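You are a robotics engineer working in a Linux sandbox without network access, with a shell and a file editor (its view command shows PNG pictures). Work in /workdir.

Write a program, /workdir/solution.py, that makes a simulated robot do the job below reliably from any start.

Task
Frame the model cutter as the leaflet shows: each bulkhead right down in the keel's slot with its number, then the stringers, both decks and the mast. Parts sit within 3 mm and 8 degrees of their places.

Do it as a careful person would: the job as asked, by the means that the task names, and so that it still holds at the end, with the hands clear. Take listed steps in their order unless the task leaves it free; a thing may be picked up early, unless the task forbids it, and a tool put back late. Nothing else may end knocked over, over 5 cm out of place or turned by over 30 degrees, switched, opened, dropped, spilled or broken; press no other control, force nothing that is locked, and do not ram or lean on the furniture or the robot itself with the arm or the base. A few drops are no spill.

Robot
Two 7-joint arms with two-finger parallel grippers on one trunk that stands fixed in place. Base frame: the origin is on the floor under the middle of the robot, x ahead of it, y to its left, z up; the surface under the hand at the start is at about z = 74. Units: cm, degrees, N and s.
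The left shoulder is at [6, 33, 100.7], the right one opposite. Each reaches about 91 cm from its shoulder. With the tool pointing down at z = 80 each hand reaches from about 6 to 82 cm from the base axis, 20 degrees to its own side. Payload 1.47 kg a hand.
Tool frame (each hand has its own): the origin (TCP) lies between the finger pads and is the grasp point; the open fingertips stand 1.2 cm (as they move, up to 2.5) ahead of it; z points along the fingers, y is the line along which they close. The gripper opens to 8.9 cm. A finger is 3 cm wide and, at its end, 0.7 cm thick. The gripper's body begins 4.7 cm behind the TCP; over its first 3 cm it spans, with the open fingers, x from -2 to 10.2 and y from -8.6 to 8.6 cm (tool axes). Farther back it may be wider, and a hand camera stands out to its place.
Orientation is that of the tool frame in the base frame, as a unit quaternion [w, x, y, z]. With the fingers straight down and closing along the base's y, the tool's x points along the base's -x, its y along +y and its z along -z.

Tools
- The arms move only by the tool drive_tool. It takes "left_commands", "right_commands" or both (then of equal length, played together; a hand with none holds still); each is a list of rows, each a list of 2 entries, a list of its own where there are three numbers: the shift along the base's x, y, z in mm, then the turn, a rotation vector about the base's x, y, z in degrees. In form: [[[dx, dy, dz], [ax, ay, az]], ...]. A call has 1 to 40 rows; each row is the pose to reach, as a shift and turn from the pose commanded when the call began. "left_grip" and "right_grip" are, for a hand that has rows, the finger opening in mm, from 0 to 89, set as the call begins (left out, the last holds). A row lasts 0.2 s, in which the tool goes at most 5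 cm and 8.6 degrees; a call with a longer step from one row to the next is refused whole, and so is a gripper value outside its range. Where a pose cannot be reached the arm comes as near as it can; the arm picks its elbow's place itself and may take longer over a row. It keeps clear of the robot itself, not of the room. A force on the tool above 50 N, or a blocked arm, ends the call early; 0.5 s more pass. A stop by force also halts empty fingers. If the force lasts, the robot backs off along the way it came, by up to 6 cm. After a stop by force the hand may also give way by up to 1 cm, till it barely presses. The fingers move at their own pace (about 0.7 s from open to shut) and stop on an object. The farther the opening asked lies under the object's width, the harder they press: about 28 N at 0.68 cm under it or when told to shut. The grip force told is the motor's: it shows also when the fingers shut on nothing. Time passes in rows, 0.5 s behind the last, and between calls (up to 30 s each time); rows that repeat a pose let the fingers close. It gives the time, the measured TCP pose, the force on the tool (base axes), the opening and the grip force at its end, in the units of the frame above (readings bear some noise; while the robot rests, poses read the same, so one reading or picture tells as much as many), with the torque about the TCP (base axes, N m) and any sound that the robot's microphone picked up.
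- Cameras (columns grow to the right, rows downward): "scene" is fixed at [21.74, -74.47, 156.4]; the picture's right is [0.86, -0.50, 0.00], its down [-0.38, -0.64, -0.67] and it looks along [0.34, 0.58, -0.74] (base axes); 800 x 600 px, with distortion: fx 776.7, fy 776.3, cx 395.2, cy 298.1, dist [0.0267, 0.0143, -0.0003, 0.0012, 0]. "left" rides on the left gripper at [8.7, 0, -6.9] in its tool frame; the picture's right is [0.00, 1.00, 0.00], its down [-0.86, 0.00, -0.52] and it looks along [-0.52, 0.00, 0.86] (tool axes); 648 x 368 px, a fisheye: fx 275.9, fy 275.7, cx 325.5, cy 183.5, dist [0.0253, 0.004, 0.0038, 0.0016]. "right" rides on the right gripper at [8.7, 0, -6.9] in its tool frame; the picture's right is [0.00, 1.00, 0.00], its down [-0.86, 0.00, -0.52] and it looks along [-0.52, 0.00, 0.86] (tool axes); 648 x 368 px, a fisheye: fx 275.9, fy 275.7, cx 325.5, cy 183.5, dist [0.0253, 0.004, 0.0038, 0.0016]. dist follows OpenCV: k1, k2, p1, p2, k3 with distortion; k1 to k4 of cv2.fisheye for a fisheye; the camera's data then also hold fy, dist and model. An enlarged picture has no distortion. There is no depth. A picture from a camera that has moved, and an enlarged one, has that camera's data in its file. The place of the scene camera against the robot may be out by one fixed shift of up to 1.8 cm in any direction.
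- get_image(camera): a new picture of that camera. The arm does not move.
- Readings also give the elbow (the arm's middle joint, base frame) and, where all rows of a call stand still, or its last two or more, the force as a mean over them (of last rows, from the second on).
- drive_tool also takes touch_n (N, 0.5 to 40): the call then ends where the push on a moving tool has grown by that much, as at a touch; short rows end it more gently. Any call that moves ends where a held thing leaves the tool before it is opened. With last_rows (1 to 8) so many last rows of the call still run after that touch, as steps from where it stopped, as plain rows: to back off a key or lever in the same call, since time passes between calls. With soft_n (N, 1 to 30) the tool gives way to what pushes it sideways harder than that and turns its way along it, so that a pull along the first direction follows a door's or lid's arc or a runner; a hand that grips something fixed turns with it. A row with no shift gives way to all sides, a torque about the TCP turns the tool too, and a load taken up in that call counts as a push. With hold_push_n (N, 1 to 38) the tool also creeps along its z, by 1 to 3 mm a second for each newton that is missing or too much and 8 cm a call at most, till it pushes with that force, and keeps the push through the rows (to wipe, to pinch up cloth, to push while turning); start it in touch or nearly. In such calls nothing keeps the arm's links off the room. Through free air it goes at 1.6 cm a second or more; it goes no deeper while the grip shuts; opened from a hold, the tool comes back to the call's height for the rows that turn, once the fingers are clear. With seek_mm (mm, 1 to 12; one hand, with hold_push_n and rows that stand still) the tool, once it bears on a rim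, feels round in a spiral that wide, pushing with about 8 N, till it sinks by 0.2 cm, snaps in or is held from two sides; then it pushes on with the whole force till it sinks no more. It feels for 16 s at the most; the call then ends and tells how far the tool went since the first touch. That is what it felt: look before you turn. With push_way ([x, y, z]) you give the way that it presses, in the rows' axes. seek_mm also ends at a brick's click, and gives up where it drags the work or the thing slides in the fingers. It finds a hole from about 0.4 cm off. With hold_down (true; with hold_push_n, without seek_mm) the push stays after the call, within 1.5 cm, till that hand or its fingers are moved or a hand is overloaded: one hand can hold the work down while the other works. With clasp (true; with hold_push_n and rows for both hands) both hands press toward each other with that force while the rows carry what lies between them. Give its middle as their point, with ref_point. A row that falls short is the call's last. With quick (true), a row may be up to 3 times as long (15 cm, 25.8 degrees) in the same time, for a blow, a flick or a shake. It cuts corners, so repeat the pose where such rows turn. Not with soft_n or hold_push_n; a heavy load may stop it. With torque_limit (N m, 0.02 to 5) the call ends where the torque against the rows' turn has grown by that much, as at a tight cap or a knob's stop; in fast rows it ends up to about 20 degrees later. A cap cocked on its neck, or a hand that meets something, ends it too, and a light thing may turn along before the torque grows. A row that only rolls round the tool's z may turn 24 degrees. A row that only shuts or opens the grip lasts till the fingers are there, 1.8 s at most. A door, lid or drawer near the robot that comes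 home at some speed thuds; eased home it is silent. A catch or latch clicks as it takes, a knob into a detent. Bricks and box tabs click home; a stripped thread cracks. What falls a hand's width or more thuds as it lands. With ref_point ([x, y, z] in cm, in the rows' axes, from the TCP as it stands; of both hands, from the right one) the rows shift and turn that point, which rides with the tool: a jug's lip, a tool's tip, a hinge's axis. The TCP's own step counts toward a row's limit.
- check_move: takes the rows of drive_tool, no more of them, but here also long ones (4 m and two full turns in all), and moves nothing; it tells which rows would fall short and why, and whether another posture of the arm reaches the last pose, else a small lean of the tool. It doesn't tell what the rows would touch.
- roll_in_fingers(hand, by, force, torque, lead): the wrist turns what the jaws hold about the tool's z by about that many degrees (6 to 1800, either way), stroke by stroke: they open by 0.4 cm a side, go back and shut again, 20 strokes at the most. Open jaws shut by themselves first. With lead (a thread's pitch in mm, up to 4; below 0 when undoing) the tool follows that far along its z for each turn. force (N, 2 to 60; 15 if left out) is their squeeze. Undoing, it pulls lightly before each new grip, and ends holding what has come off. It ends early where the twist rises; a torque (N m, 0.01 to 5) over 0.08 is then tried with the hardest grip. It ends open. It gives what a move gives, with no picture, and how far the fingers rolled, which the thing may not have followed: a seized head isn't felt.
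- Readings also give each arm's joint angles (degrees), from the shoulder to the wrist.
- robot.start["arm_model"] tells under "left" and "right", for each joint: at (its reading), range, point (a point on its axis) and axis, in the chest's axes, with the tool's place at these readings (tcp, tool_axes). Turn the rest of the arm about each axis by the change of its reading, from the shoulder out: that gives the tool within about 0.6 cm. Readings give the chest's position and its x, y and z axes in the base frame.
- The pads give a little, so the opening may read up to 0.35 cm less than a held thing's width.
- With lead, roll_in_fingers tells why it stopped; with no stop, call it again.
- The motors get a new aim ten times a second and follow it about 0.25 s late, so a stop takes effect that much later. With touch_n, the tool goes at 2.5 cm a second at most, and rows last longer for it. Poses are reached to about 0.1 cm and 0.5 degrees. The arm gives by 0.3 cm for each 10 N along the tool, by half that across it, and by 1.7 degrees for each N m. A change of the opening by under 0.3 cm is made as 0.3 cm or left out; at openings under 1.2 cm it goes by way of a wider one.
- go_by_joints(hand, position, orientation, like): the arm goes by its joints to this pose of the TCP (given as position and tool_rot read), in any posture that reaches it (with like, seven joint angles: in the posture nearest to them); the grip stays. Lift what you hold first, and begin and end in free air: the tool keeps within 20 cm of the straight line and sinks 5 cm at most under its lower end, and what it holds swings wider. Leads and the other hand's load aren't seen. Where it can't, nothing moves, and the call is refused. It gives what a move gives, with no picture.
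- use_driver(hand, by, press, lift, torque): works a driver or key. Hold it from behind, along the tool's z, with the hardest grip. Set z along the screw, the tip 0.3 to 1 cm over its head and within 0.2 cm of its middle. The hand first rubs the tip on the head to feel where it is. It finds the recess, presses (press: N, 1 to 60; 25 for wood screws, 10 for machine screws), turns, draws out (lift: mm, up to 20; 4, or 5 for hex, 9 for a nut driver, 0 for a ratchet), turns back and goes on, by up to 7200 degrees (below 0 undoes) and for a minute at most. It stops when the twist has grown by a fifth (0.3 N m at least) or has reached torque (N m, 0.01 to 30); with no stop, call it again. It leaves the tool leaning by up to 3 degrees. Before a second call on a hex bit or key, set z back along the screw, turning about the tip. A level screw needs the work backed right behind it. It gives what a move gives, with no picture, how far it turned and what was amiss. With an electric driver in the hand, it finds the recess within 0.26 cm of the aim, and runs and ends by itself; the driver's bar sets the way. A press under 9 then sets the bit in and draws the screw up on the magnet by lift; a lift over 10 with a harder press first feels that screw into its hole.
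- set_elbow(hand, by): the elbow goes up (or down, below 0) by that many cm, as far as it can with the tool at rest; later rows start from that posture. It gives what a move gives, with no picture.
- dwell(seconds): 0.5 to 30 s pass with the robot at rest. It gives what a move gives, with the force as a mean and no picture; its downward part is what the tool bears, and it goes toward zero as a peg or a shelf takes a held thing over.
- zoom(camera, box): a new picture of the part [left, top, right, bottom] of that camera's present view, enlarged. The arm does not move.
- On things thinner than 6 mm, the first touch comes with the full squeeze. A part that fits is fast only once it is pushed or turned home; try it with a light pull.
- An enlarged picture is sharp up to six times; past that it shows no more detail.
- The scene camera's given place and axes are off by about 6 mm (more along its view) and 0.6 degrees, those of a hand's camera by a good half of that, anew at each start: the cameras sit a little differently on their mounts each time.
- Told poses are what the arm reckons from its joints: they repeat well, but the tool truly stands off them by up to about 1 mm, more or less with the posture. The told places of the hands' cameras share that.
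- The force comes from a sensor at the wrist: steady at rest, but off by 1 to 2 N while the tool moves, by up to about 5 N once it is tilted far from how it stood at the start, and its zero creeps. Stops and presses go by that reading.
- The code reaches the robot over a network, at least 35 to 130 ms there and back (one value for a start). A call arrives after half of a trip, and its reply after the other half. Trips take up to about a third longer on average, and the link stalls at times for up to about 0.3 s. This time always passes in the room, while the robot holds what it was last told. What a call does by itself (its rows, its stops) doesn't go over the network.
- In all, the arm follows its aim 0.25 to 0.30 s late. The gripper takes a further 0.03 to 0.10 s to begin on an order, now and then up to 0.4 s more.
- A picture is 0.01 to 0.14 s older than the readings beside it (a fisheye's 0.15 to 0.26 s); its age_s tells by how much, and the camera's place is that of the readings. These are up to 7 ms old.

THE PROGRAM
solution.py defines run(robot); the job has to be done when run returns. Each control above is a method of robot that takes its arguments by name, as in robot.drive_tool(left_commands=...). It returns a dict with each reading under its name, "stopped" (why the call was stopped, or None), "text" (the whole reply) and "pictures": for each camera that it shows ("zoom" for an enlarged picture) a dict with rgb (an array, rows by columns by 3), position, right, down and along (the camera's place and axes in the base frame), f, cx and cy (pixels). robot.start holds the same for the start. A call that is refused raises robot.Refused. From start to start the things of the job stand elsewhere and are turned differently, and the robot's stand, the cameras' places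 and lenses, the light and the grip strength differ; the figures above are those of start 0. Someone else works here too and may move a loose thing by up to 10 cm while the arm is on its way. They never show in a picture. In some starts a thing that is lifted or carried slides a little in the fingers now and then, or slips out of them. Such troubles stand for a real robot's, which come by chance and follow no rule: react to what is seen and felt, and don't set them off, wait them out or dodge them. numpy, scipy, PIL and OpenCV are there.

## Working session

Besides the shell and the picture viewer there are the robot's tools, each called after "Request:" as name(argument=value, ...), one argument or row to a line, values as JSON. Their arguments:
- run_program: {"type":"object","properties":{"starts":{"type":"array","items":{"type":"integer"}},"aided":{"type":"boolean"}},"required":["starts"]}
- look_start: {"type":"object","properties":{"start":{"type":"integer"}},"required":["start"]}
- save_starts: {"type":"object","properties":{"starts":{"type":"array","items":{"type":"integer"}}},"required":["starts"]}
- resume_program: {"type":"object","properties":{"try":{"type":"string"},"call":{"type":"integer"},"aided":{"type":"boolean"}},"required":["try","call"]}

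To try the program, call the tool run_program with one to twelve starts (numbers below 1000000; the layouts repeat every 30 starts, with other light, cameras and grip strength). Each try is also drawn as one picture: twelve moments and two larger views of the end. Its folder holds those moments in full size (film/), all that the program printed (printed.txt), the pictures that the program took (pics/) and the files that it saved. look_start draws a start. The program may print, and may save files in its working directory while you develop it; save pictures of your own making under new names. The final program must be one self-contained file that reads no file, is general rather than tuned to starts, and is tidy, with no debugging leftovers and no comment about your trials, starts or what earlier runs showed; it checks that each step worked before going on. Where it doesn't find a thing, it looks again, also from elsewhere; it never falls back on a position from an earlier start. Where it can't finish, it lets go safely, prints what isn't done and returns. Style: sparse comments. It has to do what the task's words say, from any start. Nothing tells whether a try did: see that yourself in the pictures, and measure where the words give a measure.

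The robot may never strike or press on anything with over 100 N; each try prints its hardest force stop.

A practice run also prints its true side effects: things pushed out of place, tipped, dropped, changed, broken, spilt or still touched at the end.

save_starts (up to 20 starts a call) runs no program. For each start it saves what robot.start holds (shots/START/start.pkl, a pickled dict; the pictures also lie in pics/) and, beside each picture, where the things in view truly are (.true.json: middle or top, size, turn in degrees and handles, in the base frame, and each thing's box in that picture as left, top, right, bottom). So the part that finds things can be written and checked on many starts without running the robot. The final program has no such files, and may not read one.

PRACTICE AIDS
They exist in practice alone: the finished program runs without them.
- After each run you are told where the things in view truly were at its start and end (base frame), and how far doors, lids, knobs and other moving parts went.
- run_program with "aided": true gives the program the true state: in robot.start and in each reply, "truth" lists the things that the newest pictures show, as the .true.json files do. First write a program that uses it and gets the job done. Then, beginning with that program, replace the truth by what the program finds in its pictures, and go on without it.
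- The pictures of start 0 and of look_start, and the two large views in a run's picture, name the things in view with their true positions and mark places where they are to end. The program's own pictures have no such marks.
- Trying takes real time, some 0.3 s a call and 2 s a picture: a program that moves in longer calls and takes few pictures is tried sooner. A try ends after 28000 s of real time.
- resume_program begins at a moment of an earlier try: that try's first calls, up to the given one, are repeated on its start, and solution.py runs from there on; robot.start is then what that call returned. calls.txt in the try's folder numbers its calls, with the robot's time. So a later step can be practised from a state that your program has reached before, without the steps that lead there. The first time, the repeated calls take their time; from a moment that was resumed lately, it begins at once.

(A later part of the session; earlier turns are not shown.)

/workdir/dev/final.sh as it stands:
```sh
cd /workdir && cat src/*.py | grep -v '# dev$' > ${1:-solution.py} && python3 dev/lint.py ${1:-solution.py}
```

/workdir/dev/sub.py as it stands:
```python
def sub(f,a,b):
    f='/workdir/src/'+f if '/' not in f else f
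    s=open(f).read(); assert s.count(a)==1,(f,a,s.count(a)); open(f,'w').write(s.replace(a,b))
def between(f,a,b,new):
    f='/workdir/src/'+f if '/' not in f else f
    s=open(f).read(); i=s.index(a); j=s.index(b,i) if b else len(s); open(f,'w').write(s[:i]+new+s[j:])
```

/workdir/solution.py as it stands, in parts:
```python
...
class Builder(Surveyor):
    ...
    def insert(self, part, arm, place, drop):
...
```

```bash
cd /workdir && bash dev/final.sh && wc solution.py && cat solution.py | sed -n 1,700p
```

```text
long 435 122 """One picture of a hand camera. `mount` is the camera's true pose in 
2331 lines
  2330  14450 118293 solution.py
"""Frames the model cutter: nine bulkheads, two stringers, both decks and the mast.

Every part has an edge model that is fitted to the hand cameras' pictures. Units: cm, degrees, N.
"""
import contextlib
import functools
import itertools

import cv2
import numpy as np
from scipy.optimize import least_squares, linear_sum_assignment
from scipy.spatial import cKDTree
from scipy.spatial.transform import Rotation

X, Y, Z = np.eye(3)


# ---------------------------------------------------------------- rigid motions

def first_item(pair):
    return pair[0]


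def vec(*values):
    return np.array(values, float)


def unit(v):
    return v / (np.linalg.norm(v, axis=-1, keepdims=True) + 1e-12)


def shift(x=0.0, y=0.0, z=0.0):
    pose = np.eye(4)
    pose[:3, 3] = x, y, z
    return pose


def turn(axis, degrees=1.0):
    pose = np.eye(4)
    pose[:3, :3] = cv2.Rodrigues(np.radians(degrees) * np.asarray(axis, float))[0]
    return pose


def twist(x):
    """Shift x[:3] and rotation vector x[3:], in degrees, as a pose."""
    pose = turn(x[3:6])
    pose[:3, 3] = x[:3]
    return pose


def frame_of(origin, axes):
    pose = shift(*origin)
    pose[:3, :3] = Rotation.from_matrix(np.array(axes, float).T).as_matrix()
    return pose


def turned(pose, rotation):
    """The pose turned about its own origin by a rotation given in the base's axes."""
    result = pose.copy()
    result[:3, :3] = rotation[:3, :3] @ pose[:3, :3]
    return result


def inverse(pose):
    result = np.eye(4)
    result[:3, :3] = pose[:3, :3].T
    result[:3, 3] = -pose[:3, :3].T @ pose[:3, 3]
    return result


def apply(pose, points):
    return np.asarray(points, float) @ pose[:3, :3].T + pose[:3, 3]


def rotvec(pose):
    return np.degrees(Rotation.from_matrix(pose[:3, :3]).as_rotvec())


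def flat(x, y, z, yaw):
    return shift(x, y, z) @ turn(Z, yaw)


def heading(direction):
    return float(np.degrees(np.arctan2(direction[1], direction[0])))


def wrap(degrees):
    return (degrees + 180) % 360 - 180


def angle_between(a, b):
    return float(np.degrees(np.arccos(np.clip(unit(a) @ unit(b), -1, 1))))


def swivel(a, b):
    """The least rotation that turns one direction into another."""
    return turn(unit(np.cross(a, b)), angle_between(a, b))


def about(point, rotation):
    return shift(*point) @ rotation @ shift(*-np.asarray(point))


def overlay(points, targets):
    """The level motion that lays points of the plane onto their targets."""
    a, b = (np.array(group) @ (1, 1j) for group in (points, targets))
    spin = np.exp(1j * np.angle(np.vdot(a - a.mean(), b - b.mean())))
    move = b.mean() - spin * a.mean()
    return flat(move.real, move.imag, 0, np.degrees(np.angle(spin)))


def gap(a, b):
    """Distance and angle between two poses."""
    return np.linalg.norm(a[:3, 3] - b[:3, 3]), np.linalg.norm(rotvec(inverse(a) @ b))


# ---------------------------------------------------------------- edge models

PLANES = {"xy": np.eye(4), "xz": turn(X, 90), "yz": turn(Z, 90) @ turn(X, 90)}


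def rectangle(x0, x1, y0, y1):
    return [(x0, y0), (x1, y0), (x1, y1), (x0, y1)]


def circle(x, y, radius, corners=16):
    angles = np.arange(corners) * 2 * np.pi / corners
    return np.c_[x + radius * np.cos(angles), y + radius * np.sin(angles)]


def mirrored(half):
    return list(half) + [(-x, y) for x, y in reversed(list(half))]


def anticlockwise(outline):
    a = np.array(outline, float)
    b = np.roll(a, -1, axis=0)
    return a if np.sum(a[:, 0] * b[:, 1] - a[:, 1] * b[:, 0]) > 0 else a[::-1]


def vertices(frame, outline, low, high):
    return np.concatenate([apply(frame, np.c_[outline, np.full(len(outline), level)]) for level in (low, high)])


class Shape:
    """Prisms that hide things, and points along the edges that show in pictures.

    A row of `edges` holds a point, the edge's direction and the normals of its two faces.
    """

    def __init__(self, spacing=0.2, least=1, mahogany=False):
        self.spacing, self.least, self.mahogany = spacing, least, mahogany
        self.edges = np.zeros((0, 4, 3))
        self.solids = []

    def _edge(self, a, b, first, second, weight=1):
        count = max(self.least, round(weight * np.linalg.norm(b - a) / self.spacing))
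        rows = np.empty((count, 4, 3))
        rows[:, 0] = a + (np.arange(count)[:, None] + 0.5) / count * (b - a)
        rows[:, 1:] = unit(b - a), first, second
        return rows

    def _take(self, rows, pose):
        rows = rows @ pose[:3, :3].T
        rows[:, 0] += pose[:3, 3]
        self.edges = np.concatenate([self.edges, rows])

    def prism(self, outline, low, high, plane="xy", rims=(-1, 1), sides=1):
        outline = anticlockwise(outline)
        self.solids.append((PLANES[plane], outline, low, high))
        a = np.c_[outline, np.zeros(len(outline))]
        b = np.roll(a, -1, axis=0)
        out = np.cross(unit(b - a), Z)
        rows = [np.zeros((0, 4, 3))]
        for k in range(len(a)):
            for side in rims:
                level = Z * (high if side > 0 else low)
                rows.append(self._edge(a[k] + level, b[k] + level, side * Z, out[k]))
            if sides:
                rows.append(self._edge(a[k] + Z * low, a[k] + Z * high, out[k - 1], out[k], sides))
        self._take(np.concatenate(rows), PLANES[plane])
        return self

    def block(self, outline, low, high, plane="xy"):
        return self.prism(outline, low, high, plane, rims=(), sides=0)

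    def mark(self, outline, pose):
        """An outline drawn on the face whose frame is `pose`."""
        a = np.c_[outline, np.zeros(len(outline))]
        self._take(np.concatenate([self._edge(p, q, Z, Z) for p, q in zip(a, np.roll(a, -1, axis=0))]), pose)
        return self

    def add(self, other, pose=np.eye(4), edges=True):
        self.solids += [(pose @ frame, outline, low, high) for frame, outline, low, high in other.solids]
        if edges:
            self._take(other.edges, pose)
        return self

    def across(self, axis):
        """The shape with only those edges that run across the axis."""
        shape = Shape().add(self)
        shape.edges = self.edges[np.abs(self.edges[:, 1] @ axis) < 0.5]
        return shape

    def corners(self):
        return np.concatenate([vertices(*solid) for solid in self.solids])

    def surface(self, spacing=0.45):
        """Points all over the solids."""
        points = []
        for frame, outline, low, high in self.solids:
            rim = np.concatenate([np.linspace(a, b, int(np.linalg.norm(b - a) / spacing) + 1, endpoint=False)
                                  for a, b in zip(outline, np.roll(outline, -1, axis=0))])
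            grid = itertools.product(*[np.arange(a, b, spacing) for a, b in zip(outline.min(0), outline.max(0))])
            face = [point for point in grid if cv2.pointPolygonTest(np.float32(outline), point, False) > 0]
            layers = [(rim, z) for z in np.linspace(low, high, int((high - low) / spacing) + 2)]
            points += [apply(frame, np.c_[layer, np.full(len(layer), z)])
                       for layer, z in layers + [(face, low), (face, high)] if len(layer)]
        return np.concatenate(points)

    def hides(self, points, eye):
        """Which points cannot be seen from the eye."""
        hidden = np.zeros(len(points), bool)
        for frame, outline, low, high in self.solids:
            back = inverse(frame)
            start = apply(back, points)
            ray = apply(back, eye) - start + 1e-9
            t0 = (np.r_[outline.min(0), low] - start) / ray
            t1 = (np.r_[outline.max(0), high] - start) / ray
            enter = np.maximum(np.minimum(t0, t1).max(1), 0)
            leave = np.minimum(np.maximum(t0, t1).min(1), 1)
            near = np.flatnonzero((enter < leave) & ~hidden)
            if not len(near):
                continue
            a = (start[near] + (enter[near, None] + 1e-6) * ray[near])[:, None, :2]
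            d = ((leave - enter)[near, None] * ray[near])[:, None, :2]
            side, to = np.roll(outline, -1, axis=0) - outline, outline - a
            det = d[..., 0] * side[:, 1] - d[..., 1] * side[:, 0] + 1e-15
            along = (to[..., 0] * side[:, 1] - to[..., 1] * side[:, 0]) / det
            across = (to[..., 0] * d[..., 1] - to[..., 1] * d[..., 0]) / det
            crossed = (across >= 0) & (across < 1) & (along > 0)
            hidden[near] = (crossed.sum(1) % 2 == 1) | (crossed & (along < 1)).any(1)
        return hidden

    def encloses(self, points):
        return self.hides(points, points + 0.001)

    def seen(self, eye):
        """The rows of `edges` that show from the eye."""
        edges = self.edges
        ray = unit(eye - edges[:, 0])
        first, second = (ray * edges[:, 2]).sum(1), (ray * edges[:, 3]).sum(1)
        bend = (edges[:, 2] * edges[:, 3]).sum(1)
        rim = first * second <= 0
        crease = (np.minimum(first, second) > 0.13) & ((bend < 0.85) | (bend > 0.99999))
        edges = edges[(rim | crease) & (np.abs((ray * edges[:, 1]).sum(1)) < 0.95)]
        return edges[~self.hides(lifted(edges), eye)]


def lifted(edges):
    return edges[:, 0] + 0.01 * (edges[:, 2] + edges[:, 3])


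# ---------------------------------------------------------------- the kit

TABLE = 74.0
DECK_LEVEL = 9.2

# Number: width, height and fullness of the section.
BULKHEADS = {1: (4.8, 5.6, 1.3), 2: (7.2, 6.1, 1.55), 3: (9.0, 6.4, 1.9), 4: (10.0, 6.4, 2.3), 5: (10.6, 6.4, 2.5),
             6: (10.3, 6.4, 2.3), 7: (9.6, 6.3, 1.95), 8: (8.4, 6.0, 1.7), 9: (6.6, 5.5, 1.5)}

# Outlines of the numbers on the keel's board, in tenths of a millimetre.
DIGITS = {
    1: "-16,101 -68,69 -74,29 -25,67 -16,63 -17,-77 -21,-84 -71,-81 -71,-111 70,-111 72,-106 75,-81 26,-84 23,-78 "
       "24,103",
    2: "-37,97 -61,78 -70,57 -77,44 -35,43 -21,69 5,72 23,63 29,39 19,18 -62,-59 -74,-83 -77,-111 68,-111 71,-106 "
       "73,-77 -16,-79 -32,-76 -14,-57 42,-10 59,10 67,31 66,64 52,86 30,98 -1,103",
    3: "-15,104 -47,95 -65,77 -76,53 -70,49 -36,47 -27,67 -10,74 7,73 19,65 26,48 22,26 6,15 -25,14 -25,-21 -17,-17 "
       "10,-20 25,-30 31,-45 28,-65 14,-78 -7,-81 -27,-74 -41,-49 -65,-52 -86,-48 -65,-87 -47,-102 -22,-110 11,-111 "
       "47,-101 69,-73 69,-33 51,-11 23,-3 60,21 66,55 58,79 40,95 17,103",
    4: "16,65 16,46 16,-36 11,-38 -54,-39 -48,-33 | 12,102 6,99 -82,-36 -83,-60 -78,-67 13,-66 17,-71 15,-110 "
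       "21,-110 56,-113 52,-64 85,-70 83,-36 54,-40 54,98 49,102",
    5: "-62,102 -69,-17 -32,-15 -12,0 15,-1 33,-20 35,-50 26,-71 5,-81 -23,-76 -36,-54 -80,-56 -68,-77 -54,-96 "
       "-29,-109 9,-111 40,-103 61,-86 74,-62 75,-17 61,11 36,28 -2,32 -31,13 -26,69 -21,74 63,73 63,78 67,102",
    6: "-4,-3 21,-9 33,-34 29,-63 17,-76 5,-80 -10,-79 -25,-68 -33,-41 -28,-15 | 11,103 -26,98 -53,77 -69,41 -74,-3 "
       "-71,-45 -59,-79 -37,-102 -8,-111 24,-109 47,-98 63,-79 72,-48 68,-11 47,15 21,24 -8,23 -36,2 -38,11 -28,52 "
       "-12,70 13,71 30,52 69,55 57,76 42,93",
    7: "64,102 -62,102 -75,107 -72,74 -73,69 13,69 35,72 -27,-31 -44,-107 -39,-111 -5,-111 0,-107 4,-70 21,-15 70,69 "
       "72,104",
    8: "-11,-13 16,-15 32,-31 32,-66 16,-84 -16,-84 -32,-68 -35,-37 -26,-22 | -16,75 10,76 27,63 28,28 12,13 -13,14 "
       "-28,28 -29,59 | -14,103 -49,91 -67,69 -70,43 -63,21 -36,0 -64,-18 -74,-40 -74,-64 -66,-84 -49,-100 -20,-110 "
       "20,-110 53,-98 72,-72 72,-32 56,-10 33,-3 65,25 68,59 56,83 33,99",
    9: "-6,72 17,67 32,37 27,5 2,-8 -21,-2 -33,20 -32,51 -21,66 | -15,102 -43,93 -62,76 -72,53 -72,10 -56,-20 "
       "-30,-35 7,-34 40,-6 29,-51 21,-69 4,-80 -20,-79 -34,-58 -70,-62 -65,-77 -47,-101 -21,-110 8,-111 38,-100 "
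       "61,-70 71,-28 70,32 61,64 46,87 21,100",
}


def slot_of(number):
    return 4.0 * number - 20


def cut(middle, width, mouth, floor):
    """A chamfered slot in an outline that runs to the right."""
    left, right, throat = middle - width / 2, middle + width / 2, mouth - 0.225
    return [(left - 0.15, mouth), (left, throat), (left, floor), (right, floor), (right, throat), (right + 0.15, mouth)]


def keel_shape():
    """x runs from the bow to the stern; the origin is under the middle of the board."""
    bow = [(-15.5, 1.6), (-17.25, 2.0), (-19.0, 3.2), (-20.2, 5.6), (-20.7, 9.2), (-19.0, 9.2), (-17.6, 7.0)]
    slots = [corner for number in BULKHEADS for corner in cut(slot_of(number), 0.536, 7.0, 5.0)]
    stern = [(17.6, 7.0), (18.6, 9.2), (20.0, 9.2), (20.0, 8.0), (18.5, 1.6)]
    shape = Shape().prism(bow + slots + stern, -0.25, 0.25, "xz")
    shape.prism(rectangle(-21.5, 21.5, -6.79, 6.79), 0, 1.48, rims=(1,), sides=0)
    shape.block(rectangle(-15.2, 18.2, -1.2, 1.2), 1.4, 2.4)
    shape.prism(rectangle(-2.8, -1.2, -0.8, 0.8), 7.0, 8.6).mark(circle(-2, 0, 0.45), shift(z=8.6))
    for number, text in DIGITS.items():
        for loop in text.split("|"):
            outline = np.array([pair.split(",") for pair in loop.split()], float) / 100
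            shape.mark(outline, shift(slot_of(number), -5.2, 1.62))
    return shape


def bulkhead_shape(number):
    """The origin is the middle of the top edge; y is across the faces."""
    width, height, fullness = BULKHEADS[number]
    angles = np.linspace(0, np.pi / 2, 9)
    side = zip(0.8 + (width / 2 - 0.8) * np.cos(angles) ** (2 / fullness), -height * np.sin(angles) ** (2 / fullness))
    notch = cut(2.8, 0.87, 0, -0.7) if 3 <= number <= 7 else []
    slot = [(0.418, -height), (0.268, 0.225 - height), (0.268, -4.2)]
    shape = Shape(0.15).prism(mirrored(notch + list(side) + slot), -0.25, 0.25, "xz", sides=3)
    if number in (2, 8):
        shape.prism(rectangle(-0.9, 0.9, -0.25, 0.25), 0, 0.4, rims=())
        shape.mark(rectangle(-0.8, 0.8, -0.15, 0.15), shift(z=0.6))
    return shape


def rack_shape():
    shape = Shape(0.3, mahogany=True)
    shape.prism(rectangle(-17.49, 17.49, -6.18, 6.18), 0, 0.74, rims=(1,), sides=0)
    for row, side in itertools.product((-4.8, 0, 4.8), (-1, 1)):
        shape.prism(rectangle(-17, 17, row + 0.33 * side, row + 0.9 * side), 0.7, 2.26, rims=(1,), sides=0)
    shape.prism(rectangle(17.5, 20.4, 3.4, 6.2), 0, 0.74, rims=(1,), sides=0)
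    return shape.prism(circle(19, 4.8, 0.9), 0.7, 3.4, rims=(1,))


def rack_seams():
    """The rack's fainter edges: round its base and along the feet of its rails."""
    shape = Shape(0.3).mark(rectangle(-17.49, 17.49, -6.18, 6.18), shift(z=0.02))
    for row, side in itertools.product((-4.8, 0, 4.8), (-1, 1)):
        shape.mark(rectangle(-17.02, 17.02, row + 0.31 * side, row + 0.92 * side), shift(z=0.76))
    return shape


def stringer_shape():
    return Shape(0.35, 10, mahogany=True).prism(rectangle(-9.5, 9.5, -0.4, 0.4), 0, 1.4)


def deck_shape(half_outline, house):
    """x points to the stern; the origin is in the underside."""
    outline = half_outline + [(x, -y) for x, y in reversed(half_outline)]
    shape = Shape(0.15).prism(outline, 0, 0.3, rims=(1,), sides=0).mark(outline, turn(X, 180))
< truncated lines 368-418 >
... 0.6 * b


def warmth(rgb):
    """High for wood; low for the mat, for paper and for paint."""
    return np.log((rgb[..., 0] + 3) / (rgb[..., 2] + 3))


def timber(rgb, hues, white):
    """Where the colour is that of wood, redder than white by an amount in this range; glare bleaches it."""
    cast, red = warmth(white), redness(rgb) - redness(white)
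    warm = warmth(rgb) > np.where(rgb[..., 0] > GLARE, cast / 2 + 0.12, cast + 0.27)
    return warm & (red > hues[0]) & (red < hues[1])


def camera_frame(picture):
    return frame_of(picture["position"], [picture["right"], picture["down"], picture["along"]])


class View:
    """One picture of a hand camera. `mount` is the camera's true pose in its told frame; `white` is how it sees white."""

    def __init__(self, picture, told, mount, screen, white):
        self.picture, self.told, self.mount, self.screen, self.white = picture, told, mount, screen, white
        self.rgb = picture["rgb"].astype(np.float32)
        smooth = cv2.GaussianBlur(self.rgb, (0, 0), 0.8)
        self.du = cv2.Scharr(smooth, cv2.CV_32F, 1, 0, scale=1 / 32)
        self.dv = cv2.Scharr(smooth, cv2.CV_32F, 0, 1, scale=1 / 32)
        self.grain = max(0.35, float(np.median(np.linalg.norm(self.du[::3, ::3], axis=2))))
        self.blanked = np.zeros(self.rgb.shape[:2], np.uint8)

    @property
    def pose(self):
        return self.told @ self.mount

    def project(self, points):
        return pixels(self.picture, apply(inverse(self.pose), points))

    def covers(self, uv, margin=5):
        rows, columns = self.rgb.shape[:2]
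        inside = np.all((uv > margin) & (uv < (columns - 1 - margin, rows - 1 - margin)), -1)
        if self.picture.get("model") == "fisheye":
            inside &= np.hypot(uv[..., 0] - self.picture["cx"], uv[..., 1] - self.picture["cy"]) < 0.46 * columns
        return inside & (sample(self.blanked, uv) == 0)

    def blank(self, shape):
        """Leaves the edges of this shape out of all later matching."""
        edges, _, _ = self.trace(shape, np.eye(4))
        starts, ends = (self.project(edges[:, 0] + side * edges[:, 1]).round().astype(int) for side in (-0.15, 0.15))
        for start, end in zip(starts.tolist(), ends.tolist()):
            cv2.line(self.blanked, start, end, 255, round(self.picture["f"] / 150))
        self.du[self.blanked > 0] = self.dv[self.blanked > 0] = 0

    def edges_of(self, hues):
        """The gradients beside wood of these hues, squared as complex numbers and in units of the grain."""
        wood = cv2.medianBlur(np.uint8(timber(cv2.blur(self.rgb, (3, 3)), hues, self.white)), 7)
        return ((self.du + 1j * self.dv) ** 2).sum(2) / self.grain ** 2 * cv2.dilate(wood, np.ones((7, 7), np.uint8))

    def shows(self, points, others=None):
        shown = self.covers(self.project(points))
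        for screen in (self.screen, others):
            if screen is not None:
                shown[shown] = ~screen.hides(points[shown], self.pose[:3, 3])
        return shown

    def trace(self, shape, pose, others=None):
        """The shape's edges that show here: their rows, pixels and normals in the picture."""
        edges = shape.seen(apply(inverse(pose), self.pose[:3, 3]))
        edges = edges[self.shows(apply(pose, lifted(edges)), others)]
        uv = self.project(apply(pose, edges[:, 0]))
        along = unit(self.project(apply(pose, edges[:, 0] + 0.01 * edges[:, 1])) - uv)
        return edges, uv, along[:, ::-1] * (1, -1)

    def strength(self, uv, normal):
        """Contrast across an edge of this direction, in units of the picture's grain."""
        du, dv = sample(self.du, uv), sample(self.dv, uv)
        nu, nv = normal[..., :1].astype(np.float32), normal[..., 1:].astype(np.float32)
        across = np.linalg.norm(du * nu + dv * nv, axis=-1)
        along = np.linalg.norm(dv * nu - du * nv, axis=-1)
        return np.maximum(across - along, 0) / self.grain

    def snap(self, uv, normal, reach):
        """How far along its normal each point is from an edge of the picture, and how clear that edge is."""
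        steps = np.arange(-reach - 0.5, reach + 1, 0.5)
        profile = self.strength(uv[:, None] + steps[:, None] * normal[:, None], normal[:, None])
        before, here, after = profile[:, :-2], profile[:, 1:-1], profile[:, 2:]
        clear = here ** 2 / (here ** 2 + 16) * ((here >= before) & (here > after) & (here > 2))
        rank = clear * (here + 1e-3) ** 0.25 * np.exp(-(steps[1:-1] / reach) ** 2)
        best = (np.arange(len(uv)), rank.argmax(1))
        fraction = 0.5 * (after - before)[best] / (2 * here - before - after + 1e-6)[best]
        return steps[1:-1][best[1]] + 0.5 * np.clip(fraction, -1, 1), clear[best]


def solve(residuals, x, prior, scale):
    """Robust Gauss-Newton; residuals(x) gives the misses in pixels and their weights."""
    for _ in range(5):
        miss, weight = residuals(x)
        slope = np.stack([(residuals(x + 1e-4 * e)[0] - miss) / 1e-4 for e in np.eye(len(x))], 1)
        weight = weight / (1 + (miss / scale) ** 2) ** 2 * 0.1
        normal = slope.T @ (slope * weight[:, None]) + np.diag(prior ** -2.0)
        x = x - np.linalg.solve(normal, slope.T @ (weight * miss) + x * prior ** -2.0)
    return x


def pairs(view, shape, pose, others, reach):
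    edges, uv, normal = view.trace(shape, pose, others)
    offset, weight = view.snap(uv, normal, reach)
    return edges[:, 0], normal, (uv * normal).sum(1) + offset, weight


def fit(views, shape, pose, freedom, others=None, reaches=(6, 3, 2)):
    """Moves the pose onto the pictures' edges; `freedom` is the spread allowed in each of its six ways."""
    freedom = np.asarray(freedom, float)
    ways = np.eye(6)[freedom > 0]
    x = np.zeros(len(ways))
    for reach in reaches:
        found = [pairs(view, shape, pose @ twist(x @ ways), others, reach) for view in views]

        def residuals(x):
            moved = pose @ twist(x @ ways)
            return (np.concatenate([(view.project(apply(moved, points)) * normal).sum(1) - target
                                    for view, (points, normal, target, _) in zip(views, found)]),
                    np.concatenate([weight for *_, weight in found]))

        x = solve(residuals, x, freedom[freedom > 0], reach / 2)
    return pose @ twist(x @ ways)


def support(views, shape, pose, others=None, within=1.0, least=30):
    """The share of the shape's edges that the pictures bear out, and how many were looked for."""
    hits = []
    for view in views:
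        _, uv, normal = view.trace(shape, pose, others)
        offset, weight = view.snap(uv, normal, max(within, 2))
        hits.append((np.abs(offset) < within) & (weight > 0.3))
    hits = np.concatenate(hits)
    return hits.sum() / max(len(hits), least), len(hits)


def hand_eye(found, shape, pose):
    """The camera's mount and the shape's level pose that explain its fitted poses, and the mean miss in cm."""
    seen = [view.trace(shape, fitted)[0][::10, 0] for view, fitted in found]

    def misses(x):
        return np.concatenate([apply(view.told @ twist(x[:6]) @ inverse(view.pose) @ fitted, points)
                               - apply(pose @ flat(x[6], x[7], 0, x[8]), points)
                               for (view, fitted), points in zip(found, seen)])

    x = least_squares(lambda x: np.r_[misses(x).ravel(), 0.3 * x[:6]], np.zeros(9)).x
    return twist(x[:6]), pose @ flat(x[6], x[7], 0, x[8]), np.linalg.norm(misses(x), axis=1).mean()


def nearby(views, shape, pose, moves, others=None, count=3):
    """The poses, among these moves of the given one, whose edges lie best on the pictures'."""
    poses, places, strengths = pose @ np.array([twist(move) for move in moves]), [], []
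    for view in views:
        edges, _, normal = view.trace(shape, pose, others)
        some = slice(None, None, 1 + len(edges) // 250)
        points, normal = edges[some, 0], normal[some]
        uv = view.project(points @ poses[:, :3, :3].transpose(0, 2, 1) + poses[:, None, :3, 3])
        places.append(uv)
        strengths.append(np.max([view.strength(uv + side * normal, normal) for side in (-1.5, 0, 1.5)], 0))
    uv, strength = np.concatenate(places, 1), np.concatenate(strengths, 1)
    score, best = (strength / (strength + 6)).sum(1), []
    while len(best) < count and score.max() > 3:
        best.append(score.argmax())
        score[np.linalg.norm(uv - uv[best[-1]], axis=2).mean(1) < 4] = 0
    return [poses[k] for k in best] or [pose]


def match(views, shape, pose, moves, freedom, others=None, count=3, reaches=(6, 3, 2)):
    """The best fit that begins at one of these moves of the pose: its support and the pose."""
    guesses = nearby(views, shape, pose, moves, others, count)
    poses = [fit(views, shape, guess, freedom, others, reaches) for guess in guesses]
    return max(((support(views, shape, pose, others)[0], pose) for pose in poses), key=first_item)


def settle(views, shape, pose, moves, freedom, others=None, reaches=(6, 3, 2)):
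    """Like `match`, but it leaves the given pose only for a clearly better one."""
    still = match(views, shape, pose, np.zeros((1, 6)), freedom, others, 1, reaches)
    moved = match(views, shape, pose, moves, freedom, others, 4, reaches)
    return moved if moved[0] > still[0] + 0.06 else still


def lattice(*ways):
    """All moves made of one value for each of the six ways."""
    return np.array(list(itertools.product(*[np.atleast_1d(way) for way in ways])), float)


def spread(limit, step):
    return np.arange(-round(limit / step), round(limit / step) + 1) * step


def edge_maps(image):
    """How clearly an edge runs through each cell, for normals 15 degrees apart."""
    dx, dy = (cv2.Scharr(image, cv2.CV_32F, *way, scale=1 / 32) for way in ((0, 1), (1, 0)))
    xx, xy, yy = (dx * dx).sum(2), (dx * dy).sum(2), (dy * dy).sum(2)
    maps = []
    for angle in np.radians(np.arange(0, 180, 15)):
        c, s = float(np.cos(angle)), float(np.sin(angle))
        across = np.abs(xx * c * c + 2 * xy * c * s + yy * s * s)
        strength = np.maximum(np.sqrt(across) - 1.5 * np.sqrt(np.abs(xx + yy - across)), 0)
        clear = cv2.dilate(strength / (strength + 8), np.ones((2, 2), np.uint8))
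        maps.append(clear - 0.5 * cv2.blur(clear, (15, 15)))
    return maps * 2


def mahogany_maps(image, cell):
    """How clearly mahogany ends in each cell, for outward normals 15 degrees apart."""
    red = cv2.GaussianBlur(redness(image), (0, 0), 0.7)
    maps = []
    for angle in np.radians(np.arange(0, 360, 15)):
        inside, outside = (cv2.warpAffine(red, np.c_[np.eye(2), offset / cell * vec(np.sin(angle), np.cos(angle))],
                                          red.shape[::-1]) for offset in (0.4, -0.9))
        maps.append(np.tanh((inside - outside) / 0.15))
    return maps


def sweep(view, shape, rest, region, others=None, count=5):
    """Likely poses of a shape that lies as `rest`, anywhere in the region and turned any way."""
    lying = Shape().add(shape, rest)
    edges = lying.edges[(lying.edges[:, 2:, 2].max(1) > 0.99) & ~lying.hides(lifted(lying.edges), 1000 * Z)]
    normals = np.cross(edges[:, 1], Z)
    normals *= np.where((normals * edges[:, 2:].sum(1)).sum(1) < 0, -1, 1)[:, None]
    chosen = np.random.default_rng(0).permutation(len(edges))
    if shape.mahogany:
        chosen = chosen[~lying.hides((edges[:, 0] + normals)[chosen] * (1, 1, 0), 1000 * Z)]
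    points, normals = edges[chosen[:120], 0], normals[chosen[:120]]
    radius = np.linalg.norm(points[:, :2], axis=1).max()
    cell = np.clip(radius / 40, 0.17, 0.4)
    rim = int(radius / cell) + 2
    xs, ys = (np.arange(low - rim * cell, high + rim * cell, cell) for low, high in region)
    bands, maps = np.round(points[:, 2] / 0.8), {}
    for band in set(bands):
        ground = np.stack(np.broadcast_arrays(xs[:, None], ys[None], np.median(points[bands == band, 2])), -1)
        image = cv2.GaussianBlur(sample(view.rgb, view.project(ground)), (0, 0), 0.5)
        coarse = ground[1::3, 1::3]
        free = view.shows(coarse.reshape(-1, 3), others).reshape(coarse.shape[:2]).astype(np.float32)
        free = cv2.resize(cv2.erode(free, np.ones((3, 3), np.uint8)), image.shape[1::-1])
        maps[band] = [layer * free for layer in (mahogany_maps(image, cell) if shape.mahogany else edge_maps(image))]
    size = len(xs) - 2 * rim, len(ys) - 2 * rim
    peaks = []
    for yaw in np.arange(0, 360, np.degrees(2 * cell / radius)):
        corners = np.round(apply(turn(Z, yaw), points)[:, :2] / cell).astype(int) + rim
        bins = np.round((np.degrees(np.arctan2(normals[:, 1], normals[:, 0])) + yaw) / 15).astype(int) % 24
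        score = np.zeros(size, np.float32)
        for (i, j), band, k in zip(corners, bands, bins):
            score += maps[band][k][i:i + size[0], j:j + size[1]]
        for _ in range(3):
            i, j = np.unravel_index(score.argmax(), size)
            peaks.append((score[i, j] / len(points), xs[i + rim], ys[j + rim], yaw))
            score[max(i - rim, 0):i + rim, max(j - rim, 0):j + rim] = 0
    best = []
    for score, x, y, yaw in sorted(peaks, reverse=True):
        if len(best) < count and all(np.hypot(x - a, y - b) > radius or abs(wrap(yaw - c)) > 20 for _, a, b, c in best):
            best.append((score, x, y, yaw))
    return [(score, flat(x, y, 0, yaw) @ rest) for score, x, y, yaw in best]


def sphere(count, symmetries):
    """Directions all round, without those from which a shape with these symmetries looks the same."""
    k = np.arange(count) + 0.5
    z = 1 - 2 * k / count
    kept = np.zeros((0, 3))
    for direction in np.c_[np.sqrt(1 - z * z) * np.cos(2.4 * k), np.sqrt(1 - z * z) * np.sin(2.4 * k), z]:
        if all((kept @ symmetry[:3, :3] @ direction).max(initial=-1) < 1 - 3.5 / count for symmetry in symmetries):
            kept = np.r_[kept, [direction]]
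    return kept


def clear_edges(view, hues, uv, size):
    """How clearly an edge of such wood runs within `size` pixels of these, for normals 15 degrees apart."""
    gradients, maps = view.edges_of(hues), []
    for angle in np.radians(np.arange(0, 180, 15)):
        across = np.abs(np.abs(gradients) + (gradients * np.exp(-2j * angle)).real).astype(np.float32) / 2
        strength = np.maximum(np.sqrt(across) - 2 * np.sqrt(np.abs(np.abs(gradients) - across)), 0)
        clear = sample(cv2.dilate(strength ** 2 / (strength ** 2 + 25), np.ones((size, size), np.uint8)), uv)
        maps.append((100 * (clear - 0.6 * cv2.blur(clear, (13, 13)))).astype(np.int16))
    return maps


def scan(view, part, point, count=30):
    """Likely poses of a part that lies any way round, on or a little over the table near the point."""
    eye, middle = view.pose[:3, 3], part.middle
    radius, distance = np.linalg.norm(part.corners - middle, axis=1).max(), np.linalg.norm(point - eye)
    camera = turned(view.pose, swivel(view.pose[:3, 2], point - eye))
```

```bash
cd /workdir && python3 - <<'E'
import sys; sys.path.insert(0,'dev')
from sub import sub
import glob
f=[x for x in glob.glob('src/*.py') if 'is how it sees white' in open(x).read()][0]
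s=open(f).read()
s=s.replace('''"""One picture of a hand camera. `mount` is the camera's true pose in its told frame; `white` is how it sees white."""''','''"""A hand camera's picture. `mount` is the camera's true pose in its told frame; `white` is how it sees white."""''')
open(f,'w').write(s)
E
bash dev/final.sh && python3 -m py_compile solution.py && cp -r src old/src12 && cp solution.py old/final12.py && grep -n "note(\|# dev\|open(\|truth" solution.py; grep -n "#" solution.py | cut -c1-140
```

```text
2331 lines
18:# ---------------------------------------------------------------- rigid motions
117:# ---------------------------------------------------------------- edge models
264:# ---------------------------------------------------------------- the kit
269:# Number: width, height and fullness of the section.
273:# Outlines of the numbers on the keel's board, in tenths of a millimetre.
385:# ---------------------------------------------------------------- pictures and model fitting
836:# ---------------------------------------------------------------- the arms
1040:# ---------------------------------------------------------------- things and how they can be held
1172:        grip.cost += 0.6 * (grip.tool[0, 0] * grip.tool[0, 3] < 0)  # The camera would not see the nearer end.
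1246:# ---------------------------------------------------------------- the bench, and moving about over it
1419:# ---------------------------------------------------------------- finding things
1676:# ---------------------------------------------------------------- choosing grips
1801:        tries = self.part.attempts  # Repeated tries are given other poses.
1812:# ---------------------------------------------------------------- pushing a fallen part into the open
1967:# ---------------------------------------------------------------- building
```

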